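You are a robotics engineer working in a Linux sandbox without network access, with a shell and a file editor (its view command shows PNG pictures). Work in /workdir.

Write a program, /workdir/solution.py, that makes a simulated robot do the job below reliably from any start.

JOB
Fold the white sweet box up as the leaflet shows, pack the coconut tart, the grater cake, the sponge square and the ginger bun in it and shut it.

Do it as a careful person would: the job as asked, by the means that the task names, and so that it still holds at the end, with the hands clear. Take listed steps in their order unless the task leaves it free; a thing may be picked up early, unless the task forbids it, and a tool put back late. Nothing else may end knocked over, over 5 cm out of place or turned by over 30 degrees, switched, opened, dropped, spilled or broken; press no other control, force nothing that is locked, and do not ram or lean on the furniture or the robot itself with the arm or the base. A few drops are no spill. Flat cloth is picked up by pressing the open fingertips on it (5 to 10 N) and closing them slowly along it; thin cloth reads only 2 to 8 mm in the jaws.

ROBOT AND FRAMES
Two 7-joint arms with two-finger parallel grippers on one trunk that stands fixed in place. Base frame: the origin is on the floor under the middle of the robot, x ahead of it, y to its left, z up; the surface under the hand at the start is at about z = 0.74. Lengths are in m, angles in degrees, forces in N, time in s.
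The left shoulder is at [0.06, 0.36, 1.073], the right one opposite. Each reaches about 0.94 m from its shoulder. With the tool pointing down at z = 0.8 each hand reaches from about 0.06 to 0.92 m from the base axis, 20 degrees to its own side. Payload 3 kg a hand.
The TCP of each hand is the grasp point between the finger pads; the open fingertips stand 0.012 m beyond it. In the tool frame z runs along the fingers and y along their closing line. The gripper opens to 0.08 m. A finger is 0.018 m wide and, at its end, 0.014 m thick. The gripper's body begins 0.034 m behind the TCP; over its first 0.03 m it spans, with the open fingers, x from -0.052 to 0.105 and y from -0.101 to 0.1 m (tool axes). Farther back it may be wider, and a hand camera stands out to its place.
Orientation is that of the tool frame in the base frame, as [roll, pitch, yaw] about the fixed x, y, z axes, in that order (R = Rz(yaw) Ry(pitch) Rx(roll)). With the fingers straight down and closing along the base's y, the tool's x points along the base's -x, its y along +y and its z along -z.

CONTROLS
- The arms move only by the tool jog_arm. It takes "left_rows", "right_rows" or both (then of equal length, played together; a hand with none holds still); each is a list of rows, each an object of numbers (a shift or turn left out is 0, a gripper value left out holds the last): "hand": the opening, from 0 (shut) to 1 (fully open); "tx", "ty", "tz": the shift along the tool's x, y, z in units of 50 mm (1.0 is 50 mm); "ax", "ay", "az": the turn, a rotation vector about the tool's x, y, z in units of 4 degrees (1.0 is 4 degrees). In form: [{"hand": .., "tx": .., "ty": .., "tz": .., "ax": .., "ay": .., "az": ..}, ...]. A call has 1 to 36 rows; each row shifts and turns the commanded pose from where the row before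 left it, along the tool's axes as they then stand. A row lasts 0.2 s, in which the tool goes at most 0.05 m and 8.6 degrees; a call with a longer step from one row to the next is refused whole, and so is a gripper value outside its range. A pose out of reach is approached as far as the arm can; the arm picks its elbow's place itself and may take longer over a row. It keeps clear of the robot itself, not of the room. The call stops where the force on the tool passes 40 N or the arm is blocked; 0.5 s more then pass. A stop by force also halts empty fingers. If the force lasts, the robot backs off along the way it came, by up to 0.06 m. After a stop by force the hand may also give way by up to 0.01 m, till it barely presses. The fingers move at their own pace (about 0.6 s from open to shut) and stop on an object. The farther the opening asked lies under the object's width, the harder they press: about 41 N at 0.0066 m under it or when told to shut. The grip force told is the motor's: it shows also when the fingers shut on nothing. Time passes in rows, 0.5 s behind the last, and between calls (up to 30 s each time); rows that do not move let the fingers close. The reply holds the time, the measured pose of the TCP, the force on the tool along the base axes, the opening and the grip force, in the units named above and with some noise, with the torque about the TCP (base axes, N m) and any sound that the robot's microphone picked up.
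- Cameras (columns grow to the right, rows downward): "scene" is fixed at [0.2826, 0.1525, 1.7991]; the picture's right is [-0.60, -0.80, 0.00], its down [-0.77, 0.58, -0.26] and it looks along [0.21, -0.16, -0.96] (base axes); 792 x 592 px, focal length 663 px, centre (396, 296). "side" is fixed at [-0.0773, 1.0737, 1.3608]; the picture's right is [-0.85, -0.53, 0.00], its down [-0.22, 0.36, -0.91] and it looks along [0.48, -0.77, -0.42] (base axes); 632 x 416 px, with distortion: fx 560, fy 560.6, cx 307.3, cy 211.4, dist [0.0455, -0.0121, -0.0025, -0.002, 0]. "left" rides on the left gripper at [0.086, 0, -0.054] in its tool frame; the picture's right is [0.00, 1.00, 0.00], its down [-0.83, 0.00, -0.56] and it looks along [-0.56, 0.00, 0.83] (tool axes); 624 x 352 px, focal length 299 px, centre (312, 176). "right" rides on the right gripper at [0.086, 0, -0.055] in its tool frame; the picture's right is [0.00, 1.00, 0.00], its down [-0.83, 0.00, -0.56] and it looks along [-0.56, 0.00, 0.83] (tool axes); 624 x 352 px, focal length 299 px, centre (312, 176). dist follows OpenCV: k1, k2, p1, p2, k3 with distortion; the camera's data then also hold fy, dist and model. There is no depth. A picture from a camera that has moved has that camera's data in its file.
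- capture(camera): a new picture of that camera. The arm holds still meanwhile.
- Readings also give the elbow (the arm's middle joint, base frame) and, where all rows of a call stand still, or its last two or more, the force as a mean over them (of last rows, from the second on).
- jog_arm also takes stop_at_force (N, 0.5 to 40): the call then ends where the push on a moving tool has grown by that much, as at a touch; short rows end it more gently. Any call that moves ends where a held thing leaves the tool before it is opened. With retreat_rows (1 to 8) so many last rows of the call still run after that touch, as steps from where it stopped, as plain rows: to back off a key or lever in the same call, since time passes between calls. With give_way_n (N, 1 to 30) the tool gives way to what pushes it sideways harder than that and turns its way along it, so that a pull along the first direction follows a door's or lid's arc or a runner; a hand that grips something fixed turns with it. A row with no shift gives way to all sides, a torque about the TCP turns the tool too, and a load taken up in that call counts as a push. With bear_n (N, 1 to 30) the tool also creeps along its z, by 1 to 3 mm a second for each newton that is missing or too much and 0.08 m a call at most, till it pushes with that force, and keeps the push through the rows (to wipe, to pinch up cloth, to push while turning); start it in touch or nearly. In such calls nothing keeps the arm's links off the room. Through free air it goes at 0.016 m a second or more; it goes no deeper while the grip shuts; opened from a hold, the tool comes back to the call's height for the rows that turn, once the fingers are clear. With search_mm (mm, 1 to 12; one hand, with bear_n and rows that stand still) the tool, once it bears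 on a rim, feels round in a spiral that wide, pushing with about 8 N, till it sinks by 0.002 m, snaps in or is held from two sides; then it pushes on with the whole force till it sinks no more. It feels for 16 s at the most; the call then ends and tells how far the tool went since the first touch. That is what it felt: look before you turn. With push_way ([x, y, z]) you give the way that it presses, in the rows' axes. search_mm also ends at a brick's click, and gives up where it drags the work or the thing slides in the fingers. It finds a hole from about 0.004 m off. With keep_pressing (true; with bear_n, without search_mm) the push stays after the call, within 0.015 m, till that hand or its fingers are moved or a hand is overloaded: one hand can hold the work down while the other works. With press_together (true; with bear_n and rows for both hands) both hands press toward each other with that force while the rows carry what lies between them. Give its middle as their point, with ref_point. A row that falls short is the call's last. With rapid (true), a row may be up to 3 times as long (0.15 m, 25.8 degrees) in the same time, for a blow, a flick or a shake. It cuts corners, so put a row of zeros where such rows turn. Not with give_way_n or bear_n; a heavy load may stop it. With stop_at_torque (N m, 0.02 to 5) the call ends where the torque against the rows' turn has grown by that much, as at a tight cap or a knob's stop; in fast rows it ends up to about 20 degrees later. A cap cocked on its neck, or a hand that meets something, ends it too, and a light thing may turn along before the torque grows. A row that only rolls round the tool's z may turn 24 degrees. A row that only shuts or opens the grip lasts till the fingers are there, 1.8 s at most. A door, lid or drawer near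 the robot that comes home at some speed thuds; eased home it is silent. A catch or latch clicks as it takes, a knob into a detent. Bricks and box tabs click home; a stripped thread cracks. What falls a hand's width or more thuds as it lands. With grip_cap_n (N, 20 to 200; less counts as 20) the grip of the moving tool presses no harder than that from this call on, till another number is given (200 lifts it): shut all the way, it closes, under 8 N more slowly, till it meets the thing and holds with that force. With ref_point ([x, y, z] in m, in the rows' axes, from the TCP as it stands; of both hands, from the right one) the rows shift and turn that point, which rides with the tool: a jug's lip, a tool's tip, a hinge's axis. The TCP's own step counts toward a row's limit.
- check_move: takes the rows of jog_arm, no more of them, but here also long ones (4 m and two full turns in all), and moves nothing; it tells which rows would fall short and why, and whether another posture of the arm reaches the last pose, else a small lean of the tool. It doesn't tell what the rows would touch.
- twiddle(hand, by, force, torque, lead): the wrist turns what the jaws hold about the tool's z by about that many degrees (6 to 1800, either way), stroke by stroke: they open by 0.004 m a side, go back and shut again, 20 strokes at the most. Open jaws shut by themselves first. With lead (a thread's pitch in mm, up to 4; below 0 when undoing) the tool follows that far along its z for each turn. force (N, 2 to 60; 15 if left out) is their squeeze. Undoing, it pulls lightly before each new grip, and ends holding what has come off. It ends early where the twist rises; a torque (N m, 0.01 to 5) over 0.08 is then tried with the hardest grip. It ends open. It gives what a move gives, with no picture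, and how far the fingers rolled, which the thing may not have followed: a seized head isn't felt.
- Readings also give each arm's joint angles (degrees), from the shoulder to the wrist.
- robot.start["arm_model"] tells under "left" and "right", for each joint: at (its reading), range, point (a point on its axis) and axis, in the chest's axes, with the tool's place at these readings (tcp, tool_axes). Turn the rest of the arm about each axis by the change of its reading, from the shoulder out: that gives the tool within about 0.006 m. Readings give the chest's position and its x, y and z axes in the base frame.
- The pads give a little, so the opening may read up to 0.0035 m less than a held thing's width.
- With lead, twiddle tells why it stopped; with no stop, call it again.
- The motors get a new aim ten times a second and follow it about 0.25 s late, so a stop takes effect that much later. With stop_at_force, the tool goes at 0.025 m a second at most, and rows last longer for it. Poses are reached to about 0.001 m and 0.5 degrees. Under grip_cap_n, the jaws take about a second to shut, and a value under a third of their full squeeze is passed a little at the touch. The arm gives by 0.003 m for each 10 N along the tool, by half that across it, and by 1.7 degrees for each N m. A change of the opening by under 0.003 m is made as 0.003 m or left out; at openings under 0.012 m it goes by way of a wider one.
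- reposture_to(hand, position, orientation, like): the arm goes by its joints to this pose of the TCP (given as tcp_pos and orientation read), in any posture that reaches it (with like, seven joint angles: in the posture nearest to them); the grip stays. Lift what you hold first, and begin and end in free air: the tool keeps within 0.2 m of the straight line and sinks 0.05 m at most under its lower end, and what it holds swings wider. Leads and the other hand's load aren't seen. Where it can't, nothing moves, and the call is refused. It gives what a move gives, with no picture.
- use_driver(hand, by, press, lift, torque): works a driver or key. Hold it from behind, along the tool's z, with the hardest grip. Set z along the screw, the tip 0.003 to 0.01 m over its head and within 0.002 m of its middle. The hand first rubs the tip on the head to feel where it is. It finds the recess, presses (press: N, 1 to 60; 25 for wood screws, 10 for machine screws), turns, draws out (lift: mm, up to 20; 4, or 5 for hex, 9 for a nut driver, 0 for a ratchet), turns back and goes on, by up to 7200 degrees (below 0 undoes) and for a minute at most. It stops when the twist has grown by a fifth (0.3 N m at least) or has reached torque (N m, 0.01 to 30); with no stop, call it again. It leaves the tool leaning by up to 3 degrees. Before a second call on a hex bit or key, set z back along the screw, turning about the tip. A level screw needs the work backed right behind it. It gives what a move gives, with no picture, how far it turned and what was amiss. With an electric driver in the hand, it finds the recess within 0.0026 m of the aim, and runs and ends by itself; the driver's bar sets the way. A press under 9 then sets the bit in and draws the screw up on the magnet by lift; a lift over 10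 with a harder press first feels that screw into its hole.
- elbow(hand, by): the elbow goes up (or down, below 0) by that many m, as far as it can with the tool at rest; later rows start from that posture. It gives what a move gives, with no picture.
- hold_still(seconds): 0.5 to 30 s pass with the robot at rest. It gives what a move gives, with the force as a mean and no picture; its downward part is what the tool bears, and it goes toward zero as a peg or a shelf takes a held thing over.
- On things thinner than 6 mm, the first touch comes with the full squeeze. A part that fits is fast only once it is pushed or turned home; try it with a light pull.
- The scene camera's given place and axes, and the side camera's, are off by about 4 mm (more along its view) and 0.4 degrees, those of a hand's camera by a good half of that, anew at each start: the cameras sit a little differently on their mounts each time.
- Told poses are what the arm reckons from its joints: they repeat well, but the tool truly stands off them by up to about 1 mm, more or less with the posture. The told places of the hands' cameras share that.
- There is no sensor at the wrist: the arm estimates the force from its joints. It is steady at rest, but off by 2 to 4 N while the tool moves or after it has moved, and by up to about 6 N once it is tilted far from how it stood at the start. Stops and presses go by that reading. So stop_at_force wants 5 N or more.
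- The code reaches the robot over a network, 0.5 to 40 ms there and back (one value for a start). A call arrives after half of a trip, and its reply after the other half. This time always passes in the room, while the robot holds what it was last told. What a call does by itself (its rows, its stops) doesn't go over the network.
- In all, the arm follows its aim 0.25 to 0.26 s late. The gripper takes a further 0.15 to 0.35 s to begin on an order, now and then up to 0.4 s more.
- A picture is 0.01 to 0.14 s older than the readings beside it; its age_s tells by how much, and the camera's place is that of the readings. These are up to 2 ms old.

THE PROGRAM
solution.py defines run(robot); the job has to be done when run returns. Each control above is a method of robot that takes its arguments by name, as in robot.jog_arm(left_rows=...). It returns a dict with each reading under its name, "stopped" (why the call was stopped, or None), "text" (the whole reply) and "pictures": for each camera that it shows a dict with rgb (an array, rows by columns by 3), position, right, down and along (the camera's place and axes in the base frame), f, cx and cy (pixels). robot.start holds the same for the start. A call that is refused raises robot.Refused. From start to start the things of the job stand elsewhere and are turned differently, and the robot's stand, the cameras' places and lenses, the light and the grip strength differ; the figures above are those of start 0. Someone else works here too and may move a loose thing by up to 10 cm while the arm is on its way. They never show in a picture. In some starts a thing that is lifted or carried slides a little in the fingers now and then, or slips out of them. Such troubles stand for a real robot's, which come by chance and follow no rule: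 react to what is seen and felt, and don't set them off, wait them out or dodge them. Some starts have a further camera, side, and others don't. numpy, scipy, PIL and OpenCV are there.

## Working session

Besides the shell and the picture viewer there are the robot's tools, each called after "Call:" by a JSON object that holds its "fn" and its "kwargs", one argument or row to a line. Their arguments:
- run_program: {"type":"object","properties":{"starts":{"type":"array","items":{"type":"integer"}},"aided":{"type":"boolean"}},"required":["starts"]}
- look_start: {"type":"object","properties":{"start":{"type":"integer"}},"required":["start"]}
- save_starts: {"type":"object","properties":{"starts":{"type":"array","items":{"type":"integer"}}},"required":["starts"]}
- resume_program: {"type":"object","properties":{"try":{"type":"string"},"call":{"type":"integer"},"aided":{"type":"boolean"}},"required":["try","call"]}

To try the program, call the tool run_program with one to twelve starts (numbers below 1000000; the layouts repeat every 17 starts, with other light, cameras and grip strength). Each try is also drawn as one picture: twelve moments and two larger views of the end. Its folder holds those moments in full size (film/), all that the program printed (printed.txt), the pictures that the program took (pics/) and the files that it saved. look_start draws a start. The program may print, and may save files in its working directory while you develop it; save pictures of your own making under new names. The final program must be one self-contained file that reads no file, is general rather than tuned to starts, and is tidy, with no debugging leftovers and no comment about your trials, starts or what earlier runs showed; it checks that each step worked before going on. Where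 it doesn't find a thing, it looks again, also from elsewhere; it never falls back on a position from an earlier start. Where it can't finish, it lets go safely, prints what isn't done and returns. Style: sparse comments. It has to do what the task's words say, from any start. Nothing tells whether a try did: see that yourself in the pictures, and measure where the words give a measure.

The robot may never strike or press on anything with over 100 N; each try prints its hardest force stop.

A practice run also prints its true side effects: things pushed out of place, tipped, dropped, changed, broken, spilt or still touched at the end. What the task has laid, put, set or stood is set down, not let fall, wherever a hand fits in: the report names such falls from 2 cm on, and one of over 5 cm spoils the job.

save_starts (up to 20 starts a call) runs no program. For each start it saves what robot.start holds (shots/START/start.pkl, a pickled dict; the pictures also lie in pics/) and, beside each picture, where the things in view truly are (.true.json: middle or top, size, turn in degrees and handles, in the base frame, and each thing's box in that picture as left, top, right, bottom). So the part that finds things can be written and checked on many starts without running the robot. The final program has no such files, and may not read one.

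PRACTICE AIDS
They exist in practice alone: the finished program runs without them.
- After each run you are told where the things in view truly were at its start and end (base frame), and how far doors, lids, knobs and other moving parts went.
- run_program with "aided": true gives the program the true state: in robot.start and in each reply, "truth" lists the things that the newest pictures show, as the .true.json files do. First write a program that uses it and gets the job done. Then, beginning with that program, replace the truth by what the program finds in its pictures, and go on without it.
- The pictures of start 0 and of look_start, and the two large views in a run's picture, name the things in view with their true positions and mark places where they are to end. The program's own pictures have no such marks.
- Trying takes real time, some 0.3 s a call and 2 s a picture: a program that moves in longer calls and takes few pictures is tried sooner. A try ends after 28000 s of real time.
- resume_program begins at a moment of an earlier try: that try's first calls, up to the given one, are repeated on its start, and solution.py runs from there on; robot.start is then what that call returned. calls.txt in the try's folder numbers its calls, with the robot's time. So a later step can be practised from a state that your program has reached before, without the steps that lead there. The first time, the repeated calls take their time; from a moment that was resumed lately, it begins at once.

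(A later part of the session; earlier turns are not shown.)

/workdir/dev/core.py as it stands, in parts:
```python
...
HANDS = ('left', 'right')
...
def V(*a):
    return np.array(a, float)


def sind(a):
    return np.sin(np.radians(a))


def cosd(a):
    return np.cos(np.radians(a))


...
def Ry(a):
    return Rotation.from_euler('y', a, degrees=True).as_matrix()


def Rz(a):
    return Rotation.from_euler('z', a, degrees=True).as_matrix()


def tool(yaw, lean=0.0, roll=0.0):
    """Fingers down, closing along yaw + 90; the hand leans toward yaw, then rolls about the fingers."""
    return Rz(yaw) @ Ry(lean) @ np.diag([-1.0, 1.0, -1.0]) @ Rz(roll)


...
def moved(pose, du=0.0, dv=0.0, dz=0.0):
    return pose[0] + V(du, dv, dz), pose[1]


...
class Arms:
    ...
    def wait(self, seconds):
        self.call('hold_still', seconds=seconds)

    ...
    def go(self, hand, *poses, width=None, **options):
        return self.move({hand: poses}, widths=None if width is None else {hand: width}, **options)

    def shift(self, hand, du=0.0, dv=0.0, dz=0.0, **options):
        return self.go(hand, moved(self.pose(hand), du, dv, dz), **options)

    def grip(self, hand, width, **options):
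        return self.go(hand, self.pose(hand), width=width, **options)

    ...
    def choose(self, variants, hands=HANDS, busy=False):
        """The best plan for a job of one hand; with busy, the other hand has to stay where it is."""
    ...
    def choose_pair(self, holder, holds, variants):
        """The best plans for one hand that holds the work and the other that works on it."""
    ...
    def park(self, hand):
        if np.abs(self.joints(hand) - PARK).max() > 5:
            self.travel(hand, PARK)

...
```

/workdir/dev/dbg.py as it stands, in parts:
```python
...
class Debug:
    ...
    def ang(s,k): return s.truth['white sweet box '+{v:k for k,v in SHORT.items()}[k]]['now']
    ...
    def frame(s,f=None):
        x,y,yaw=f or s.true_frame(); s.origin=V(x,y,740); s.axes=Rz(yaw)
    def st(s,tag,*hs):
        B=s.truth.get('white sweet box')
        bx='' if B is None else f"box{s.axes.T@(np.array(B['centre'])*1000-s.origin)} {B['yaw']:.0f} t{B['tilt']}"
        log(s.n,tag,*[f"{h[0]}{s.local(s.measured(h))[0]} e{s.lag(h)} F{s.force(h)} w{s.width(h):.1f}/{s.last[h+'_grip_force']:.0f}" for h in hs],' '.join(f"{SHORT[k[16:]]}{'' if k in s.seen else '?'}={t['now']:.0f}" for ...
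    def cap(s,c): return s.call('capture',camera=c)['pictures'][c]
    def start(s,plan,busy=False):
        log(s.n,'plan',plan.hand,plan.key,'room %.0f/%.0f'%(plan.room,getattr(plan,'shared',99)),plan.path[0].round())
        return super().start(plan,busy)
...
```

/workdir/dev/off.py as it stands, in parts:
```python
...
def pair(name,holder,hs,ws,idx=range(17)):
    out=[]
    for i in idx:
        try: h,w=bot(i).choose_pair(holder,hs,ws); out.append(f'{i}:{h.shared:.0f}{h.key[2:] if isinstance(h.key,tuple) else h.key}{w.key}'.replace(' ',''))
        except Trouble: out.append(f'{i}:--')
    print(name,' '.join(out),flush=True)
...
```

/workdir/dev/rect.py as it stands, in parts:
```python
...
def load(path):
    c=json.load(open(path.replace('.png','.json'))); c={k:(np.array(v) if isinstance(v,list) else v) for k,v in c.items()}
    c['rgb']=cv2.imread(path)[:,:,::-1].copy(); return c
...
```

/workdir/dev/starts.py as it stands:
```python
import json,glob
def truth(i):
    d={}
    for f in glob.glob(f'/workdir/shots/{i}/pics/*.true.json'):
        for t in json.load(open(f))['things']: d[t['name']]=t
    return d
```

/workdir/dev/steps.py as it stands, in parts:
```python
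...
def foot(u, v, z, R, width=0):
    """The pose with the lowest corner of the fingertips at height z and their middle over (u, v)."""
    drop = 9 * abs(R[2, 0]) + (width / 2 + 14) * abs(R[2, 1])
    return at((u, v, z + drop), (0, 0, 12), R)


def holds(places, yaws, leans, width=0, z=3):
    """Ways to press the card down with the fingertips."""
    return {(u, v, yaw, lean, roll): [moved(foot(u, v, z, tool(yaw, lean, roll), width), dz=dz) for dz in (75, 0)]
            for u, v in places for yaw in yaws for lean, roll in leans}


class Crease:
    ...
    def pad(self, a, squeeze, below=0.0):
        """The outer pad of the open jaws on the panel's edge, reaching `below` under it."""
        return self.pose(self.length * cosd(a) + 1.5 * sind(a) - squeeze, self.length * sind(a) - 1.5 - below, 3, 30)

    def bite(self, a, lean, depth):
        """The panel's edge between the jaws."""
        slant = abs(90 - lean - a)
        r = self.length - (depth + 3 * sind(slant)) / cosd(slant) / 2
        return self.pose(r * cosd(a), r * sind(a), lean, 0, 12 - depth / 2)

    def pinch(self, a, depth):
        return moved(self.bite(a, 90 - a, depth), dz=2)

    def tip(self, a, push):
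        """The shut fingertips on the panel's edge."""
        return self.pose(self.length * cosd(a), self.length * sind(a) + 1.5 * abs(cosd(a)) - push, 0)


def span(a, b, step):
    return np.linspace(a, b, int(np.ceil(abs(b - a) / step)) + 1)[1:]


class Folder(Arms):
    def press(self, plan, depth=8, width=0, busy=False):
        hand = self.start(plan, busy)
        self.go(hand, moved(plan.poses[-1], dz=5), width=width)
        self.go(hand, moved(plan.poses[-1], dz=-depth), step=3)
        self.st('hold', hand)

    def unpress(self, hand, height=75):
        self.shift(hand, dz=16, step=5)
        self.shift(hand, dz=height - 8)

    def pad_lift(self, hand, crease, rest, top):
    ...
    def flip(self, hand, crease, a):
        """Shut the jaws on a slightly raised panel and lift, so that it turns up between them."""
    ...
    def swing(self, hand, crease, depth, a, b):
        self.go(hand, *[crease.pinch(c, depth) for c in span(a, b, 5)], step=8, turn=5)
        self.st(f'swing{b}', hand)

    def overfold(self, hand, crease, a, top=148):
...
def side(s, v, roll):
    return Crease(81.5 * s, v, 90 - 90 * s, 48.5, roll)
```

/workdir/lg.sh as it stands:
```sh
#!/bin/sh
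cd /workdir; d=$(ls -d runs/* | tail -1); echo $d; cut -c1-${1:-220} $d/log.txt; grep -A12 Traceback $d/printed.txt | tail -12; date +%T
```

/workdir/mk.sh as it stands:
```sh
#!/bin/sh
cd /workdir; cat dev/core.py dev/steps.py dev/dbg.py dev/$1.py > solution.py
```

```bash
cd /workdir && for i in 1 2 3 4 5 6 7 8 9; do echo "=== t$i"; head -c 1100 dev/old/t$i.py; echo; done
```

```text
=== t1
def run(robot):
    b=Bot(robot)
    print(os.getcwd(), os.listdir('.'), [x for x in dir(robot) if not x.startswith('_')])
    print(json.dumps(robot.start['truth'])[:600])
    L=b.truth['leaflet']; print(L)
    c=np.array(L['centre']); yaw=L['yaw']+90
    Z=rot([0,0,1],yaw)
    n=Z@np.array([-0.81,0,0.585]); up=Z@np.array([0.585,0,0.81]); side=Z@np.array([0,1,0])
    R=Z@rot([0,1,0],-28)@DOWN
    for v in (0.065,-0.02,-0.09):
        for u in (0.11,-0.11):
            cam=c+n*0.16+up*v+side*u
            rep=b.go(left=(cam-R@np.array([0.086,0,-0.054]),R))
            b.cap('left')
    print(rep['text'], list(rep.keys()), list(rep['pictures'].keys()))
    B=b.truth['white sweet box']; c=np.array(B['centre']); Z=rot([0,0,1],B['yaw'])
    R=Z@rot([0,1,0],34)@DOWN
    for u in (-0.1,0.05,0.25):
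        cam=c+Z@np.array([0.03,u,0.26])
        rep=b.go(left=(cam-R@np.array([0.086,0,-0.054]),R))
        b.cap('left')
    b.cap('scene'); b.cap('side')
    print(json.dumps(b.truth))

=== t2
def run(robot):
    b=Bot(robot)
    RL=rot([0,1,0],0)@DOWN
    # right camera looks along +y, level
    Rr=rot([0,0,1],90)@rot([0,1,0],-56)@DOWN
    cam=np.array([0.5,-0.09,1.0])
    b.go(left=([0.5,0.2,0.98],RL),right=([0.5,-0.25,1.0],rot([0,0,1],90)@DOWN))
    b.go(right=(cam-Rr@np.array([0.086,0,-0.055]),Rr))
    b.cap('right')
    for yaw,w,y in ((-90,0.08,0.2),(-90,0.0,0.2),(-45,0.0,0.2),(-135,0,0.2)):
        rep=b.go(left=([0.5,y,0.98],rot([0,0,1],yaw)@DOWN),lw=w); b.go(lw=w)
        b.cap('right'); print(b.pose('left'))
    b.cap('side')
    for yaw,w,y in ((-90,0.02,0.12),(0,0.02,0.16)):
        rep=b.go(left=([0.5,y,1.0],rot([0,0,1],yaw)@DOWN),lw=w); b.go(lw=w)
        b.cap('right'); print(b.pose('left'))

=== t3
def run(robot):
    b=Bot(robot)
    c=np.array([0.5002,0.208,0.74]); Z=rot([0,0,1],-7.3)
    W=lambda u,v,z: c+Z@np.array([u,v,z])/1000
    def st(tag,h):
        p,R=b.pose(h); q=Z.T@(p-c)*1000
        print(tag,h,q.round(1),(Z.T@b.last[h+'_ft_force']).round(1),{k[16:]:t['now'] for k,t in b.truth.items() if 'now' in t and abs(t['now'])>0.4},b.truth['white sweet box']['centre'],b.truth['white sweet box']['tilt'])
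    RL=Z@rot([1,0,0],-30)@rot([0,0,1],-90)@DOWN
    RR=Z@DOWN
    b.go(left=(W(-20,70,100),RL),right=(W(140,-200,200),RR),lw=0,rw=0)
    b.go(left=(W(-20,70,25),RL)); st('a','left')
    b.go(left=(W(-20,70,20),RL)); st('a','left')
    for i in range(5):
        d=b.pose('left')[1].T@np.array([0,0,-0.0015])/0.05
        b.note(robot.jog_arm(left_rows=[dict(tx=d[0],ty=d[1],tz=d[2])])); st('dn','left')
    b.note(robot.jog_arm(left_rows=[{},{}])); st('0','left')
    b.note(robot.jog_arm(left_rows=[{},{}])); st('0','left')
    b.go(right=(W(145,-50,60),RR));  st('r','left')
    b.go(right=(W(145,-50,16),RR)); st('r','right')
    b.cap('right'); b.cap('scene')
    for i in range
=== t4
def run(robot):
    b=Bot(robot); b.frame(500.2,208,-7.3)
    RR=Ry(-35)@Rz(180)@DOWN if 0 else Rx(0)@Ry(-30)@DOWN
    RL=Rz(0)@DOWN
    b.go(left=(V(145,100,200),RL),lw=0)
    RR=Rz(45)@Ry(-35)@DOWN
    b.go(right=at((-10,-10,100),(8,0,12),RR),rw=70)
    b.go(right=at((-10,-10,8),(8,0,12),RR)); b.st('a','right')
    b.go(right=at((-10,-10,-2),(8,0,12),RR),step=3); b.st('a','right')
    b.go(left=(V(145,10,60),RL)); b.st('l','left')
    b.go(left=(V(143,10,12.8),RL),step=15); b.st('l','left')
    b.cap('scene'); b.cap('side')
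    def edge(a,sq): return V(81.5+(48.5-sq)*cosd(a)+8.7,10,12.8+48.5*sind(a))
    b.go(left=(edge(0,3),RL),step=2); b.st('in','left','right')
    for a in (3,6,10,15,20,30,40):
        b.go(left=(edge(a,3),RL),step=3); b.st(f'a{a}','left')
    b.shift('left',V(15,0,0)); b.st('rel','left')
    b.wait(3); b.st('rel','left')
    b.cap('scene'); b.cap('side')
    for a in (30,45,60,75,90,105,120,135):
        # finger's lower inner edge against the underside, 36 mm from the crease
        pt=lambda a,off:V(81.5+38*cosd(a)+(1.3+off)*sind(a),10,1.3+38*sind(a)-(1.3+off
=== t5
def main(b):
    b.frame(500.2,208,-7.3)
    RL=Rz(0)@DOWN
    b.go(left=(V(145,100,200),RL),lw=0)
    RR=Rz(45)@Ry(-25)@DOWN
    b.go(right=at((-50,-35,100),(8,0,12),RR),rw=70)
    b.go(right=at((-50,-35,8),(8,0,12),RR))
    b.go(right=at((-50,-35,-7),(8,0,12),RR),step=3); b.st('a','right')
    b.cap('side')
    def trial(name,R,off,w,sq,step,z0):
        b.go(left=at((140,10,40),off,R),lw=w)
        b.go(left=at((134,10,z0+5),off,R),step=15); b.go(left=at((134,10,z0),off,R),step=2); b.st(name,'left')
        e=lambda a: at((81.5+(48.5-sq)*cosd(a),10,z0+(48.5-sq)*sind(a)),off,R)
        b.go(left=e(0),step=2); b.st('  in','left')
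        b.path(left=[e(a) for a in (5,10,15,20,25)],step=step); b.st(f'  sq{sq} step{step}','left')
        b.shift('left',V(15,0,0)); b.st('  rel')
        if b.truth['white sweet box right side']['now']>2.5:
            b.wait(5); b.st('  rel'); b.cap('left'); b.cap('side')
            b.shift('left',V(0,0,20))
            b.go(left=at((122,10,50),off,R)); b.go(left=at((122,10,3),off,R),step=4); b.go(left=at((125,10,50),off,R)); b.st('  flat')
    for sq,
=== t6
def main(b):
    b.frame(500.2,208,-7.3)
    RL=Rz(0)@DOWN
    b.go(left=(V(145,100,200),RL),lw=80)
    RR=Rz(90)@Ry(-40)@Rz(180)@DOWN
    b.go(right=at((-10,-65,150),(-8,0,12),Rz(-90)@DOWN),rw=70)
    RR=Rx(40)@Rz(-90)@DOWN
    b.go(right=at((-10,-45,100),(-8,0,12),RR),rw=70)
    b.go(right=at((-10,-45,8),(-8,0,12),RR))
    b.go(right=at((-10,-45,-7),(-8,0,12),RR),step=3); b.st('a','right'); log(b.last['right_joint angles'])
    b.cap('side')
    R=Ry(3)@Rz(-90)@DOWN; off=(0,40,12); v=30
    b.go(left=at((140,v,60),off,R))
    b.go(left=at((134,v,5),off,R),step=15); b.go(left=at((134,v,0.7),off,R),step=2); b.st('down','left')
    def e(a,sq): return at((81.5+48.5*cosd(a)+1.5*sind(a)-sq,v,0.7+48.5*sind(a)),off,R)
    b.go(left=e(0,7),step=3); b.st('  in','left')
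    b.path(left=[e(a,s) for a,s in ((5,7),(10,7),(15,7),(20,7),(25,7),(30,6))],step=6); b.st('30','left')
    b.path(left=[e(a,s) for a,s in ((35,5),(40,4),(45,3))],step=6); b.st('45','left')
    def back():
        p,_=b.aim('left'); b.go(left=at((140,v,min(25,p[2]-14)),off,R),step=12); b.st('  rel','left'); b.wait(3); b.st(
=== t7
def main(b):
    b.frame(550,180,10)
    b.go(left=(V(0,330,250),DOWN),right=(V(0,-250,250),DOWN))
    def q(tag,h): log(tag,h,b.last[h+'_joint angles'],b.pose(h)[0]-b.aim(h)[0])
    for R in (DOWN,Rz(-90)@DOWN,Rx(20)@Rz(-90)@DOWN,Rx(40)@Rz(-90)@DOWN,Ry(30)@Rx(40)@Rz(-90)@DOWN,Ry(30)@DOWN,Ry(-25)@DOWN,Rx(40)@DOWN,Rz(90)@DOWN,DOWN):
        b.go(right=(V(0,-40,100),R)); q('a','right')
        b.path(right=[b.aim('right')]*10); q('  still','right')
    b.note(b.r.elbow(hand='right',by=-0.08)); q('elbow','right'); log(b.last['text'])
    b.path(right=[b.aim('right')]*10); q('  still','right')
    b.shift('right',V(0,-60,0)); q('  sh','right');b.shift('right',V(0,60,0)); q('  sh','right')
    b.go(right=(V(0,-350,250),DOWN))
    for R in (DOWN,Rz(-90)@DOWN,Rx(-20)@Rz(-90)@DOWN,Rx(-40)@Rz(-90)@DOWN,Ry(30)@Rx(-40)@Rz(-90)@DOWN,Ry(30)@DOWN,Ry(-25)@DOWN,Rx(-40)@DOWN,Rz(90)@DOWN,DOWN):
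        b.go(left=(V(0,40,100),R)); q('a','left')
    log(b.r.check_move(left_rows=[dict(ty=-8)]))

=== t8
def main(b):
    b.frame(500.2,208,-7.3)
    H=Rz(-90)@DOWN
    b.go(left=(V(95,0,120),H),lw=78)
    w0=75; d=130-w0-14; D=81.5-d
    def pose(th,press,w=None):
        a=th+np.degrees(np.arcsin(D/48.5*sind(th))) if th>0 else 0
        if w is None: w=D*cosd(th)+48.5*cosd(a-th)-14
        return at((d,0,3-press),(0,-w/2-14,12),Ry(-th)@H)
    b.go(left=pose(0,-8,w0)); b.go(left=pose(0,7,w0),step=2); b.st('press','left'); log(b.Z.T@b.last['left_ft_torque']*1000)
    b.go(lw=0,grip_cap_n=20); b.st('pinch','left')
    for t in ((2,4,6,8,10),(13,16,19,22),(25,28,31,34)):
        b.path(left=[pose(x,7) for x in t]); b.st(f'tilt{t[-1]}','left')
    b.cap('side'); b.cap('left')
    b.go(lw=80); b.st('open','left')
    b.shift('left',V(10,0,60)); b.st('rel'); b.wait(3); b.st('rel')
    b.frame()
    a0=b.truth['white sweet box right side']['now']
    if a0<25: return
    def grip(a,r,n=0): return (V(81.5+r*cosd(a)+n*sind(a),0,1.5+r*sind(a)-n*cosd(a)),Ry(90-a)@H)
    g=62; r=32
    b.go(left=grip(g,75,6),lw=45); b.go(left=grip(g,r,6),step=10); b.st('straddle','left')
    b.go(left=grip(g,r),lw
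=== t9
def main(b):
    b.frame(500.2,208,-7.3)
    H=Rz(-90)@DOWN
    b.go(left=(V(95,0,120),H),lw=80)
    def pose(th,w,press,gap=0):
        z=max(0.4,3+(w+14)*sind(th)); a=np.degrees(np.arcsin(z/48.5))
        p,R=at((81.5+48.5*cosd(a)+1.5*sind(a)+gap,0,z),(0,w/2,12),Ry(-th)@H)
        return p-V(0,0,press),Ry(-th-(1.3 if th>0 else 0))@H
    b.go(left=pose(-1.9,80,-8,3)); b.go(left=pose(-1.9,80,6,3),step=2); b.st('press','left'); log(b.Z.T@b.last['left_ft_torque']*1000)
    for w,th in zip((74,71,68,65,62,59,56,53,50),(2,7,11.5,15.5,19.5,23,26,29,32)):
        b.grip('left',w); b.st(f'w{w}','left')
        b.go(left=pose(th,w,6),turn=3); b.st(f'  th{th}','left')
        if th>10 and b.truth['white sweet box right side']['now']<8: return
    b.cap('side'); b.cap('left')
    b.go(left=at((135,0,25),(0,25,12),Ry(-15)@H)); b.st('rel','left'); b.wait(3); b.st('rel')
```

```bash
cd /workdir && for r in 009 010 011 012 013; do echo "== $r"; tail -n +0 runs/${r}_start3/log.txt 2>/dev/null | cut -c1-190 | head -14; done; for i in 10 11 12; do echo "=== t$i"; head -c 900 dev/old/t$i.py; echo; done
```

```text
== 009
frame 500.2 208 -7.3
5 a r[ -9.1 -46.3  17.4] e[ 0.9  0.3 10.1] F[-2.2 -2.8 24.3]  box[0.8 0.1 1. ] -7.0 t0
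[85.5, 55.2, -39.1, 104.7, 115.9, 42.2, 63.2]
7 TEXT ['the left forearm leant on something, up to 7 N']
7 STOP stopped in row 13 (right hand): the force on the tool passed its limit at 40 N (the readings are from after the stop); the commanded pose is now the measured one
7 halt l[100.6  30.   73.4] e[0. 0. 0.] F[1.6 1.4 0.3] r[ -9.  -46.5  17.8] e[ 1.   0.1 10.5] F[0.4 2.  2.3]  box[0.8 0.1 2. ] -7.0 t0
== 010
frame 550 180 10
a right [34.7, 44.6, 12.8, 88.3, -12.2, 48.6, 42.2] [-0.1 -0.4 -0.3]
  still right [34.6, 44.5, 12.9, 88.5, -12.1, 48.3, 42.2] [-0.4 -0.1 -0.3]
a right [55.2, 44.3, -12.1, 88.7, 11.3, 48.1, 118.8] [-0.1 -0.3  0.7]
  still right [55.2, 44.3, -12.1, 88.7, 11.2, 48.1, 118.8] [-0.2 -0.3  0.5]
a right [45.2, 40.6, -2.1, 97.2, 32.5, 35.2, 98.1] [-0.2  0.6  0.2]
  still right [45.3, 40.6, -2.2, 97.1, 32.4, 35.3, 98.2] [0.6 0.1 0.4]
a right [28.5, 41.3, 15.1, 100.4, 55.1, 30.4, 71.7] [0.2 0.3 0.1]
  still right [28.5, 41.3, 15.1, 100.4, 55.0, 30.5, 71.9] [ 0.4  0.  -0.1]
a right [27.1, 50.5, 10.6, 82.7, 45.8, 63.1, 98.3] [-0.2 -0.4 -0.3]
  still right [27.0, 50.4, 10.7, 82.8, 45.8, 63.0, 98.2] [ 0.1 -0.4  0. ]
a right [36.3, 68.8, 10.5, 41.9, 5.7, 95.3, 31.3] [ 0.2  0.3 -0.8]
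  still right [36.3, 68.7, 10.5, 42.0, 5.7, 95.3, 31.5] [ 0.3  0.2 -0.4]
a right [57.8, 39.6, -13.4, 104.7, -21.9, 18.0, 58.4] [ 0.6 -0.6  0.4]
== 011
frame 500.2 208 -7.3
3 press l[92.9 -0.4 13.8] e[ 0.4 -0.4  5.8] r[-0.   1.1 -0. ] F[ 0.   2.8 18.3] w79.9/0  box[-0.2 -0.   1. ] -7.0 t0
[  30.4 1022.1   30. ]
4 pinch l[93.3 -0.6 14.7] e[ 0.8 -0.6  6.7] r[-0.1  0.  -0. ] F[-2.5  0.6 17.4] w0.0/34  box[-10.5   1.7   1. ] -8.0 t0
5 tilt10 l[89.  -0.6 16.8] e[-0.1 -0.6  0.1] r[-0.3  0.2  0.1] F[2.1 2.1 2.2] w0.0/34  box[-11.6   2.5   1. ] -8.0 t0
6 tilt22 l[81.8  0.8 24.4] e[ 0.   0.8 -1. ] r[-0.1  0.3  0.2] F[ 2.   0.8 -0.9] w0.0/34  box[-11.6   2.5   2. ] -8.0 t0
7 tilt34 l[71.8  0.1 31.3] e[-0.   0.1  0.1] r[ 0.  -0.1 -0. ] F[1.8 1.7 1.3] w0.0/34  box[-11.6   2.5   2. ] -8.0 t0
10 open l[76.4 -0.9 40.3] e[ 4.6 -0.9  9.1] r[-0.3 -0.3  0. ] F[ 9.6  2.5 20.3] w77.2/0  box[-22.7   2.1   1. ] -9.0 t0
11 rel  box[-25.8   2.7   1. ] -9.0 t0
12 rel  box[-25.8   2.7   1. ] -9.0 t0
frame 475.0 214.0 -9.27
== 012
frame 500.2 208 -7.3
3 press l[93.6 -0.2 13.4] e[ 0.2 -0.2  5.7] r[ 0.1 -0.2  0.1] F[-3.5  3.  17.1] w79.9/0  box[0.8 0.1 1. ] -7.0 t0
[ 12.5 374.6  10. ]
4 w74 l[94.4 -0.6 13.4] e[ 1.  -0.6  5.7] r[ 0.1 -0.1  0.1] F[-0.5  2.6 15.6] w74.2/1  box[-1.2 -0.2  1. ] -7.0 t0
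5   th2 l[93.4 -0.7 16.5] e[ 0.9 -0.7  5.7] r[-0.1  0.8  0.1] F[ 0.7  2.2 16.1] w74.2/1  box[-1.2 -0.2  1. ] -7.0 t0
6 w71 l[92.7 -0.7 16.3] e[ 0.3 -0.7  5.5] r[-0.1  0.7  0.1] F[ 0.1  1.8 15.5] w71.3/1  box[-0.2 -0.   1. ] -7.0 t0
7   th7 l[91.4 -0.7 19.7] e[-0.4 -0.7  4.8] r[-0.   0.8  0.1] F[-2.1  2.  14.2] w71.3/0  box[-0.2 -0.   1. ] -7.0 t0
8 w68 l[91.9 -0.9 19.6] e[ 0.  -0.9  4.7] r[-0.1  0.7 -0. ] F[-1.7 -0.2 14.6] w68.3/0  box[ 1.9 -0.8  1. ] -7.0 t0
9   th11.5 l[90.6 -0.8 23.2] e[-0.2 -0.8  4.9] r[0.1 0.8 0.1] F[-1.2  0.8 13.6] w68.3/0  box[ 1.9 -0.8  1. ] -7.0 t0
== 013
frame 500.2 208 -7.3
2 free l[ 60.3 399.6  17.8] e[ 0.3 -0.4 -0.2] r[ 0.1 -0.  -0. ] F[ 0.5  0.6 -0.1] w0.0/31  box[-0.2 -0.   1. ] -7.0 t0
3 table l[ 59.5 399.5  11.8] e[-0.5 -0.5  4.8] r[ 0.1 -0.  -0. ] F[-3.7 -0.8 12. ] w0.0/31  box[-0.2 -0.   1. ] -7.0 t0
4  drag l[ 44. 399.  12.] e[ 4. -1.  5.] r[ 0.1 -0.4  0.1] F[9.7 0.5 8.3] w0.0/31  box[-0.2 -0.   1. ] -7.0 t0
5 STOP stopped in row 5 (left hand): the force on the tool passed its limit at 40 N (the readings are from after the stop); the commanded pose is now the measured one
5 halt l[ 49.9 400.5  12.2] e[0. 0. 0.] r[0. 0. 0.] F[2.1 1.1 0.9] w9.6/4 r[  99.5 -492.6  269.6] e[ 0.  -0.2  0. ] r[0. 0. 0.] F[1.  0.2 1.8] w79.9/0  box[-0.2 -0.   1. ] -7.0 t0
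=== t10
def main(b):
    b.frame(500.2,208,-7.3)
    H=Rz(-90)@DOWN
    b.go(left=(V(145,100,200),DOWN),lw=80)
    RR=Rz(45)@Ry(-25)@DOWN
    b.go(right=at((-50,-35,100),(8,0,12),RR),rw=70)
    b.go(right=at((-50,-35,8),(8,0,12),RR))
    b.go(right=at((-50,-35,-10),(8,0,12),RR),step=3); b.st('a','right')
    R=Ry(2.6)@H; off=(0,40,12); v=10
    def e(a,sq): return at((81.5+48.5*cosd(a)+1.5*sind(a)-sq,v,0.2+48.5*sind(a)),off,R)
    def st(tag):
        b.st(tag,'left','right'); p,Q=b.pose('left'); t=p+Q@off; a=b.truth['white sweet box right side']['now']
        log('     tip',t,'corner z',round(1.5+48.5*sind(a)-1.5*cosd(a),1))
    b.go(left=at((140,v,60),off,R))
    b.go(left=at((134,v,5),off,R),step=15); b.go(left=at((134,v,0.2),off,R),step=2); st('down')
    b.go(left=e(0,11),step=3); st('  in')
    for aa,s in (((3,6),12),((10,14),12),((18,22),12),((26,30),10),((35,40,45),6)):
        b.path(
=== t11
def main(b):
    b.frame(500.2,208,-7.3)
    H=Rz(-90)@DOWN
    b.go(left=(V(145,100,200),DOWN),lw=80)
    RR=Rz(45)@Ry(-25)@DOWN
    b.go(right=at((-50,-35,100),(8,0,12),RR),rw=70)
    b.go(right=at((-50,-35,8),(8,0,12),RR))
    b.go(right=at((-50,-35,-7),(8,0,12),RR),step=3); b.shift('right',V(4,0,0)); b.st('hold','right')
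    R=Ry(2.6)@H; off=(0,40,12); v=10
    def e(a,sq): return at((81.5+48.5*cosd(a)+1.5*sind(a)-sq,v,0.2+48.5*sind(a)),off,R)
    b.go(left=at((140,v,60),off,R))
    b.go(left=at((134,v,5),off,R),step=15); b.go(left=at((134,v,0.2),off,R),step=2)
    for top,t in ((8,0),(8,5),(14,0),(14,5),(22,0),(30,0)):
        b.go(left=e(0,7),step=3)
        b.path(left=[e(a,7.5) for a in np.linspace(0,top,top//5+2)[1:]],step=6); b.st(f'lift{top}','left','right')
        if t: b.wait(t); b.st('  held','left')
        b.path(left=[e(top/2,3),at((134,v,3),off,R),at((134,v,0.2),off,R)
=== t12
T=lambda yaw,lean=0: Rz(yaw)@Ry(lean)@DOWN
def ang(b,k): return b.truth['white sweet box '+k]['now']
def press(b,h,pt,off,R,depth,w):
    kw={h[0]+'w':w}
    b.go(**{h:at(V(*pt)+V(0,0,90),off,R)},**kw); b.go(**{h:at(V(*pt)+V(0,0,5),off,R)})
    b.go(**{h:at(V(*pt)-V(0,0,depth),off,R)},step=3); b.st('hold',h)
def side(b,s,name):
    P=lambda u,v,z: (V(s*(u+8.7),v,z+12),DOWN)
    C=lambda a: V(81.5+48.5*cosd(a)+1.5*sind(a),1.5+48.5*sind(a)-1.5*cosd(a))
    v=-50
    b.go(left=P(134,v,90),lw=0); b.go(left=P(134,v,5)); b.go(left=P(134,v,0.3),step=2); b.st('down','left')
    for top in (18,30,30):
        b.go(left=P(130-8,v,0.3),step=3)
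        b.path(left=[P(C(a)[0]-8,v,C(a)[1]+0.3) for a in np.linspace(0,top,top//5+2)[1:]],step=6); b.st(f'lift{top}','left','right')
        b.path(left=[P(C(top/2)[0]-3,v,C(top/2)[1]),P(134,v,3),P(134,v,0.3)],step=8); b.st('  rel')
        if ang(b,name)>10:
```

```bash
cd /workdir && cat dev/off.py | cut -c1-260; python - <<'E'
import json,glob
t=json.load(open(glob.glob('/workdir/shots/3/pics/*scene*.true.json')[0]))
t=t if isinstance(t,list) else t.get('things',t)
for x in t:
    if 'box' in x['name'] and x['name'].endswith(('box','lid','flap','inner wall')): print(x)
E
```

```text
import sys,pickle,time,json; sys.path.insert(0,'/workdir/dev')
from starts import truth
exec(open('/workdir/dev/core.py').read()); exec(open('/workdir/dev/steps.py').read())
np.set_printoptions(suppress=True, precision=1, linewidth=200)
BOX=[(533,143,5),(382,224,-16),(517,191,50),(500,208,-7),(650,253,14),(615,233,-31),(603,341,6),(593,156,24),(594,172,26),(636,156,10),(635,219,5),(574,115,11),(570,195,19),(597,219,11),(564,172,41),(601,178,-2),(609,234,-19)]
def slab(x,y,yaw):
    Z=Rz(yaw+90); return (V(x,y,873)+Z@V(-29+18,0,-9),Z@Ry(26.8),V(20,210,150))
def bot(i):
    class R: start=pickle.load(open(f'/workdir/shots/{i}/start.pkl','rb'))
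    a=Folder(R); x,y,yaw=BOX[i]; a.origin=V(x,y,740); a.axes=Rz(yaw)
    L=truth(i).get('leaflet')
    if L: a.fixtures=[slab(L['centre'][0]*1000,L['centre'][1]*1000,L['yaw'])]
    return a
def pair(name,holder,hs,ws,idx=range(17)):
    out=[]
    for i in idx:
        try: h,w=bot(i).choose_pair(holder,hs,ws); out.append(f'{i}:{h.shared:.0f}{h.key[2:] if isinstance(h.key,tuple) else h.key}{w.key}'.replace(' ',''))
        except Trouble: out.append(f'{i}:--')
    print(name,' '.join(out),flush=True)
def single(name,ws,hands=HANDS):
    out=[]
    for i in range(17):
        try: p=bot(i).choose(ws,hands); out.append(f'{i}:{p.hand[0]}{p.room:.0f}/{p.key}'.replace(' ',''))
        except Trouble: out.append(f'{i}:--')
    print(name,' '.join(out),flush=True)
{'name': 'white sweet box', 'centre': [0.5, 0.208, 0.741], 'size': [0.163, 0.173, 0.003], 'yaw': -7.0, 'tilt': 0, 'foot_top_z': [0.74, 0.743], 'box': [207, 305, 313, 402]}
{'name': 'white sweet box inner wall', 'centre': [0.48, 0.043, 0.741], 'handles': [[0.478, 0.027, 0.741]], 'moves': 'turns', 'axis': [-0.99, 0.13, 0.0], 'pivot': [0.483, 0.067, 0.741], 'now': 0.0, 'shut_open': [90.0, 0.0], 'box': [346, 306, 376, 396]}
```

```bash
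cd /workdir && cat > /tmp/o1.py <<'E'
exec(open('/workdir/dev/off.py').read())
def works(vs): return {(v,r):[moved(c.pad(0,-6),dz=75),c.pad(0,7),c.pad(42,2)] for v in vs for r in (0,180) for c in [side(1,v,r)]}
for pl,vs in (((-50,-35),(10,)),((-45,-45),(25,)),((-45,-45),(40,))):
    pair(f'{pl}{vs}','right',holds([pl],(225,245,270),((25,180),(38,0)),70),works(vs))
E
time python /tmp/o1.py
```

```text
(-50, -35)(10,) 0:17(225,25,180)(10,0) 1:17(225,25,180)(10,0) 2:17(225,25,180)(10,0) 3:17(225,25,180)(10,0) 4:17(225,25,180)(10,0) 5:17(225,25,180)(10,0) 6:17(225,25,180)(10,0) 7:17(225,25,180)(10,0) 8:17(225,25,180)(10,0) 9:17(225,25,180)(10,0) 10:17(225,25,180)(10,0) 11:17(225,25,180)(10,0) 12:17(225,25,180)(10,0) 13:17(225,25,180)(10,0) 14:17(225,25,180)(10,0) 15:17(225,25,180)(10,0) 16:17(225,25,180)(10,0)
(-45, -45)(25,) 0:30(225,25,180)(25,0) 1:30(225,25,180)(25,0) 2:30(225,25,180)(25,0) 3:30(225,25,180)(25,0) 4:30(225,25,180)(25,0) 5:29(225,25,180)(25,0) 6:30(225,25,180)(25,0) 7:30(225,25,180)(25,0) 8:30(225,25,180)(25,0) 9:30(225,25,180)(25,0) 10:30(225,25,180)(25,0) 11:30(225,25,180)(25,0) 12:30(225,25,180)(25,0) 13:30(225,25,180)(25,0) 14:30(225,25,180)(25,0) 15:29(225,25,180)(25,0) 16:30(225,25,180)(25,0)
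(-45, -45)(40,) 0:41(225,25,180)(40,0) 1:41(225,25,180)(40,0) 2:41(225,25,180)(40,0) 3:40(225,25,180)(40,0) 4:40(225,25,180)(40,0) 5:31(225,25,180)(40,0) 6:40(225,25,180)(40,0) 7:41(225,25,180)(40,0) 8:41(225,25,180)(40,0) 9:41(225,25,180)(40,0) 10:40(225,25,180)(40,0) 11:41(225,25,180)(40,0) 12:41(225,25,180)(40,0) 13:41(225,25,180)(40,0) 14:41(225,25,180)(40,0) 15:41(225,25,180)(40,0) 16:38(225,25,180)(40,0)
real	0m17.649s
user	0m16.912s
sys	0m0.383s
```

```bash
cd /workdir && cat > dev/t21.py <<'E'
def main(b):
    b.frame((500.2,208,-7.3)); b.fixtures=[(V(872,54,873)+Rz(7)@V(-11,0,-9),Rz(7)@Ry(26.8),V(20,210,150))]
    b.clutter=[(b.origin,b.axes,V(130,340,50))]
    def tilt(c,t): return moved(c.pinch(90,11),163*(cosd(t)-1),0,163*sind(t))
    hold,work=b.choose_pair('right',holds([(-45,-45)],(225,),((25,180),),70),{r:[moved(c.pad(0,-6),dz=75),c.pad(0,7),c.pad(42,2)] for r in (0,180) for c in [side(1,25,r)]})
    b.park('left'); b.press(hold,9,70); b.start(work,True); c=side(1,25,work.key)
    for k in range(3):
        b.pad_lift('left',c,b.ang('RS'),42)
        if b.ang('RS')>14: break
    else: return
    b.shift('right',dz=14,step=5); b.shift('right',-60,-25,15); b.shift('left',dz=30); b.frame(); a=b.ang('RS'); c=side(1,20,work.key)
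    a,e=b.flip('left',c,a); b.swing('left',c,e,a,90); b.frame()
    p=foot(-104,-45,3,tool(225,25,180)); b.go('right',moved(p,dz=20),width=0); b.go('right',moved(p,dz=5)); b.go('right',moved(p,dz=-8),step=3)
    b.go('left',*[tilt(c,t) for t in span(0,46,8)],step=10); b.wait(3); b.st('tilt',*HANDS)
    b.go('left',*[tilt(c,t) for t in span(46,24,8)],step=15); b.shift('right',dz=30,step=6); b.shift('right',-30,-60,50)
    b.go('left',tilt(c,12),tilt(c,2),step=15); b.go('left',tilt(c,0),step=3); b.st('down','left'); b.park('right')
    b.swing('left',c,e,90,126); b.wait(4); b.swing('left',c,e,126,75); b.grip('left',30); b.shift('left',dz=60); b.st('rel'); b.frame()
    a=b.ang('LS')
    if a<10: return
    work=b.choose({r:[moved(c.bite(a,20,11),dz=70),c.bite(a,20,11),c.pinch(70,11),c.pinch(126,11)] for r in (0,180) for c in [side(-1,0,r)]})
    h=b.start(work); c=side(-1,0,work.key); a,e=b.flip(h,c,a); b.swing(h,c,e,a,126); b.wait(4); b.swing(h,c,e,126,75); b.grip(h,30); b.shift(h,dz=60); b.st('rel'); b.frame()
    for s,k in ((-1,'LS'),(1,'RS')):
        a=b.ang(k)
        work=b.choose({r:[c.tip(a,-60),c.tip(a,0),c.tip(150,0)] for r in (0,180) for c in [side(s,0,r)]})
        h=b.start(work); b.overfold(h,side(s,0,work.key),a); b.frame()
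    b.cap('side')
E
./mk.sh t21
```

```text
(no output)
```

Call:
{"fn": "run_program", "kwargs": {
  "starts": [3],
  "aided": true
}}

```text
start 3: the program ran to its end; ended at 151 s after 76 calls; force stops 0; side effects: none; picture: runs/037_start3/film.png
truly, at the start (base frame, m): white sweet box middle [0.5, 0.208, 0.741], turned -7.0 degrees; coconut tart middle [0.635, -0.133, 0.762], turned 162.0 degrees; white sweet box inside top [0.501, 0.21, 0.743], turned -7.0 degrees; grater cake middle [0.609, -0.211, 0.762], turned 166.0 degrees; sponge square middle [0.583, -0.288, 0.762], turned 157.0 degrees; ginger bun middle [0.557, -0.366, 0.762], turned 162.0 degrees; cooling board middle [0.596, -0.249, 0.746], turned 162.0 degrees; white sweet box right side middle [0.606, 0.195, 0.741], turned to 0.0 degrees (shut 90.0, open 0.0); white sweet box right back ear middle [0.62, 0.304, 0.741], turned to 0.0 degrees (shut 90.0, open 0.0); white sweet box right front ear middle [0.592, 0.083, 0.741], turned to -0.0 degrees (shut 90.0, open 0.0); leaflet middle [0.872, 0.054, 0.873], turned -83.0 degrees; white sweet box back wall middle [0.514, 0.318, 0.741], turned to -0.0 degrees (shut 90.0, open 0.0); white sweet box front wall middle [0.486, 0.098, 0.741], turned to -0.0 degrees (shut 90.0, open 0.0); white sweet box wall top middle [0.483, 0.07, 0.741], turned to -0.0 degrees (shut 90.0, open 0.0); white sweet box right lid wing middle [0.623, 0.415, 0.741], turned to 0.0 degrees (shut 90.0, open 0.0); white sweet box inner wall middle [0.48, 0.043, 0.741], turned to 0.0 degrees (shut 90.0, open 0.0)
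truly, at the end (base frame, m): white sweet box middle [0.495, 0.214, 0.742], turned -6.0 degrees; coconut tart middle [0.635, -0.133, 0.762], turned 162.0 degrees; white sweet box inside top [0.495, 0.215, 0.743], turned -6.0 degrees; grater cake middle [0.609, -0.211, 0.762], turned 166.0 degrees; sponge square middle [0.583, -0.288, 0.762], turned 157.0 degrees; ginger bun middle [0.557, -0.366, 0.762], turned 162.0 degrees; white sweet box right side middle [0.586, 0.205, 0.764], turned to 66.3 degrees (shut 90.0, open 0.0); white sweet box right back ear middle [0.597, 0.315, 0.764], turned to 0.6 degrees (shut 90.0, open 0.0); white sweet box right front ear middle [0.574, 0.093, 0.764], turned to 0.0 degrees (shut 90.0, open 0.0); white sweet box back wall middle [0.506, 0.324, 0.742], turned to -0.0 degrees (shut 90.0, open 0.0); white sweet box front wall middle [0.483, 0.103, 0.742], turned to 0.2 degrees (shut 90.0, open 0.0); white sweet box wall top middle [0.481, 0.075, 0.742], turned to -0.0 degrees (shut 90.0, open 0.0); white sweet box left side middle [0.403, 0.223, 0.764], turned to 65.2 degrees (shut 90.0, open 0.0); white sweet box inner wall middle [0.478, 0.048, 0.742], turned to -0.0 degrees (shut 90.0, open 0.0); white sweet box left back ear middle [0.415, 0.333, 0.764], turned to 0.1 degrees (shut 90.0, open 0.0); white sweet box left front ear middle [0.392, 0.111, 0.764], turned to 0.7 degrees (shut 90.0, open 0.0)
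truly, parts that move: white sweet box right side turns from 90 (shut) to 0 (open) degrees: 0 at the start, 0 to 123.8 on the way, 66.3 at the end; white sweet box right back ear turns from 90 (shut) to 0 (open) degrees: 0 at the start, 0 to 2.8 on the way, 0.6 at the end; white sweet box right front ear turns from 90 (shut) to 0 (open) degrees: -0 at the start, -0 to -0 on the way, 0 at the end; white sweet box back wall turns from 90 (shut) to 0 (open) degrees: -0 at the start, -0.7 to 4.1 on the way, -0 at the end; white sweet box front wall turns from 90 (shut) to 0 (open) degrees: -0 at the start, -0 to 1.1 on the way, 0.2 at the end; white sweet box wall top turns from 90 (shut) to 0 (open) degrees: -0 at the start, -0 to -0 on the way, -0 at the end; white sweet box right lid wing turns from 90 (shut) to 0 (open) degrees: 0 at the start, 0 to 0.9 on the way, 0.9 at the end; white sweet box inner wall turns from 90 (shut) to 0 (open) degrees: 0 at the start, 0 to 0 on the way, -0 at the end
```

```bash
cd /workdir && ./lg.sh 200
```

```text
runs/037_start3
1 plan right (-45, -45, 225, 25, 180) room 41/30 [ 71.  35. -16. 120.   3.   3.  19.]
4 hold r[-48.3 -48.   17.6] e[0.3 0.6 8.9] F[ 1.  -1.9 18.1] w70.0/0  box[0.8 0.1 1. ] -7 t0
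4 plan left 0 room 49/30 [ 28.  27. -13. 121.  11.  36. -91.]
8 squeeze l[97.7 27.2 14.4] e[4.1 2.2 1.8] F[13.2  5.9  0. ] w61.4/6 r[-50.  -47.4  17.5] e[-1.4  1.2  8.8] F[-2.  -2.5 18.8] w70.0/0  box[-1.3  0.8  1. ] -7 t0
9 lift l[90.3 25.3 31.4] e[-0.1  0.3 -0. ] F[ 0.9  2.1 -0.1] w60.1/0 r[-50.4 -47.3  17.5] e[-1.8  1.3  8.8] F[-1.9 -1.2 18.1] w70.0/0 RS=3 box[-2.4  1.7  1. ] -6 t0
10 lift l[84.3 24.8 46. ] e[ 0.4 -0.2  1. ] F[ 1.6  0.4 -0.1] w60.1/0 r[-50.3 -47.2  17.5] e[-1.7  1.4  8.8] F[-1.9 -1.8 18.8] w70.0/0 RS=3 box[-2.4  1.7  1. ] -7 t0
11 held l[84.2 24.9 45.7] e[ 0.3 -0.1  0.7] F[ 1.4  0.4 -0.1] w60.1/0 r[-50.2 -47.2  17.5] e[-1.6  1.4  8.8] F[-2.1 -1.7 18.9] w70.0/1 RS=3 box[-1.4  1.8  1. ] -7 t0
13 rel RS=3 box[-1.4  1.8  1. ] -7 t0
16 squeeze l[97.3 25.9 14.8] e[3.6 0.9 2.2] F[12.4  3.2 -0.7] w61.1/5 r[-50.1 -47.   17.5] e[-1.6  1.6  8.8] F[-1.9 -1.6 18.9] w70.0/1 RS=4 box[-1.4  1.8  1. ] -7 t0
17 lift l[93.3 27.1 29.6] e[2.8 2.1 1.1] F[11.2  4.2 -3.6] w61.1/5 r[-50.4 -46.7  17.5] e[-1.8  1.9  8.8] F[-2.3 -1.1 18.7] w70.0/0 RS=22 box[-2.6  2.7  1. ] -6 t0
18 lift l[86.1 26.9 43.5] e[2.2 1.9 1.1] F[ 8.7  4.  -2.2] w60.7/3 r[-50.5 -46.7  17.5] e[-1.9  1.9  8.8] F[-2.3 -1.1 18.7] w70.0/0 RS=40 box[-2.6  2.7  1. ] -6 t0
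19 held l[86.  26.7 43.5] e[2.1 1.7 1.1] F[ 8.4  4.  -1.8] w60.7/3 r[-50.5 -46.7  17.5] e[-1.9  1.9  8.8] F[-2.3 -1.  18.8] w70.0/0 RS=41 box[-2.6  2.7  1. ] -6 t0
21 rel RS=19 box[-2.4  1.7  1. ] -6 t0
27 shut l[120.   20.3  25.4] e[0.1 0.3 5. ] F[-1.3  1.   8.6] w11.9/44 RS=25 box[-1.  -0.1  1. ] -6 t0
28 flip l[97.7 20.8 50.7] e[-0.1  0.8  0.7] F[ 2.  -1.  -0.8] w2.3/44 RS=67 box[-2.  -0.2  2. ] -6 t1
29 swing90 l[81.5 20.2 54.8] e[-0.   0.2  1.1] F[3.4 0.4 1.2] w2.0/44 RS=86 box[-2.  -0.2  3. ] -6 t1
34 tilt l[ 33.1  19.8 170.7] e[ 1.4 -0.2  0.4] F[ 3.8 -2.7 -1.4] w2.0/44 r[-108.6  -47.8   19.3] e[-1.   0.8  9.6] F[-2.4 -4.1 22.2] w0.0/34 RS=48 RB=3 BW=4 LS=40 box[-23.2   0.6  63. ] -7 t44
39 down l[81.4 20.  54.2] e[-0.1 -0.   1.2] F[0.5 1.5 2. ] w2.0/44 RS=88 LS=19 box[-1.  -0.1  3. ] -6 t1
42 swing126 l[52.4 20.1 45. ] e[0.4 0.1 0.9] F[2.4 0.7 2. ] w2.0/44 RS=124 LS=19 box[ 0.1 -1.   2. ] -5 t0
44 swing75 l[95.  20.1 52.6] e[0.5 0.1 0.6] F[-0.8 -0.2 -0.9] w2.0/44 RS=74 LS=19 box[0. 0. 2.] -6 t0
46 rel RS=71 LS=19 box[0. 0. 2.] -6 t0
46 plan right 180 room 31/99 [  19.   56.   56.  101.  -77.   63. -155.]
47 repost left 84.9 [-40.3  -4.9   5.1 124.9   0.6  55.1 -35.6] [-35.  -5.   0. 125.   0.  55. -35.]
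52 shut r[-119.8   -0.1   25.6] e[ 0.1 -0.1  5.2] F[ 1.1 -1.2 11.5] w12.2/44 RS=70 LS=26 box[1.  0.1 1. ] -6 t0
53 flip r[-98.1  -0.   50. ] e[-0.3 -0.  -0.1] F[-0.2  1.2 -1.7] w2.3/44 RS=70 LS=68 box[2.  0.2 2. ] -6 t1
54 swing126 r[-52.3   0.3  44.6] e[-0.4  0.3  0.4] F[1.8 0.2 1.7] w2.0/44 RS=70 LS=124 box[1.  0.1 2. ] -6 t0
56 swing75 r[-94.5  -0.4  52. ] e[ 0.  -0.4 -0.1] F[2.8 0.4 0.7] w2.0/44 RS=70 LS=74 box[1.  0.1 2. ] -6 t0
58 rel RS=70 LS=71 box[ 1.1 -0.9  2. ] -6 t0
58 plan right 0 room 75/99 [ 16.  53.  54.  95. -50.  58.   3.]
61 on r[-98.    0.6  59.4] e[-0.4  0.6  2.7] F[ 0.9 -0.5  6.2] w0.0/34 RS=70 LS=69 box[-0.1  1.   1. ] -6 t0
62 100 r[-73.4  -0.3  59. ] e[-0.3 -0.3  0.5] F[-0.1  1.5  0.6] w0.0/34 RS=70 LS=65 box[10.7  3.2  2. ] -5 t0
64 top r[-40.2   0.3  37.7] e[0.2 0.3 0.2] F[-0.7  1.4  1.9] w0.0/34 RS=70 LS=65 box[10.7  3.2  2. ] -5 t0
66 rel r[-81.    0.3 122.3] e[0.5 0.3 0.3] F[ 2.6  1.5 -0.3] w0.0/34 RS=70 LS=65 box[10.7  3.2  2. ] -5 t0
66 plan left 0 room 75/99 [ 10.  22.   6. 124.  -4.  35. -76.]
70 on l[99.6  0.5 59.1] e[1.3 0.5 2.6] F[2.2 2.3 3.8] w0.0/34 RS=68 LS=65 box[0. 0. 1.] -5 t0
71 100 l[73.   0.3 58.7] e[-0.1  0.3  0.2] F[ 3.   1.3 -0.6] w0.0/34 RS=66 LS=65 box[-13.2   1.9   2. ] -6 t0
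73 top l[40.4  0.8 37.7] e[-0.   0.8  0.2] F[0.8 1.4 1.6] w0.0/34 RS=66 LS=65 box[-13.2   1.9   2. ] -6 t0
75 rel l[ 81.    0.3 122.2] e[-0.5  0.3  0.2] F[-1.1  0.9  0. ] w0.0/34 RS=66 LS=65 box[-13.2   1.9   2. ] -6 t0
07:00:36
```

```bash
cd /workdir && sed -n 55,62p runs/037_start3/calls.txt | cut -c1-120; cat >> dev/steps.py <<'E'


def ear_way(s, e, yaw, top=140):
    """The shut fingers' way round the crease of the ear at side s and end e."""
    R = tool(yaw)
    way = []
    for a in (-25, *span(-25, top, 15)):
        along, out = V(-s * sind(a), e * cosd(a), 0), V(s * cosd(a), e * sind(a), 0)
        reach = 9 * abs(out @ R[:, 0]) + 15 * abs(out @ R[:, 1])
        way.append((V(91 * s, 83.5 * e, 42) + 36 * along + (1.5 + reach) * out, R))
    return way
E
cat > dev/t22.py <<'E'
def setup(b):
    b.frame(); b.fixtures=[(V(872,54,873)+Rz(7)@V(-11,0,-9),Rz(7)@Ry(26.8),V(20,210,150))]
    b.clutter=[(b.origin,b.axes,V(130,340,60))]
def ears(b,e):
    holder='right' if e>0 else 'left'
    hs=holds([(0,-174)],(-90,),((10,0),(5,180)),70) if e>0 else holds([(0,126)],(90,),((18,180),(25,0)),70)
    ws={y:[moved(w[0],dz=60),w[0],w[5],w[-1],x[0],x[5],x[-1]] for y in (90,-90,0,180) for w,x in [(ear_way(1,e,y),ear_way(-1,e,y))]}
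    hold,work=b.choose_pair(holder,hs,ws)
    b.park(work.hand); b.press(hold,9,70); h=b.start(work,True)
    for s in (1,-1):
        w=ear_way(s,e,work.key)
        b.go(h,moved(w[0],dz=45),width=0); b.go(h,w[0])
        for part in (w[1:5],w[5:9],w[9:]):
            b.go(h,*part,step=14); b.st('ear',*HANDS)
        b.wait(3); b.st('held',h)
        b.go(h,*w[-2:6:-1],step=20); b.shift(h,dz=45); b.st('rel')
    b.cap('side')
    b.unpress(holder); b.frame()
def main(b):
    setup(b); ears(b,1); ears(b,-1)
E
./mk.sh t22
```

```text
55 104.3 s hold_still
56 107.0 s jog_arm
57 108.1 s jog_arm
58 109.0 s jog_arm
59 113.9 s reposture_to
60 115.4 s jog_arm
61 116.3 s jog_arm
62 119.2 s jog_arm
```

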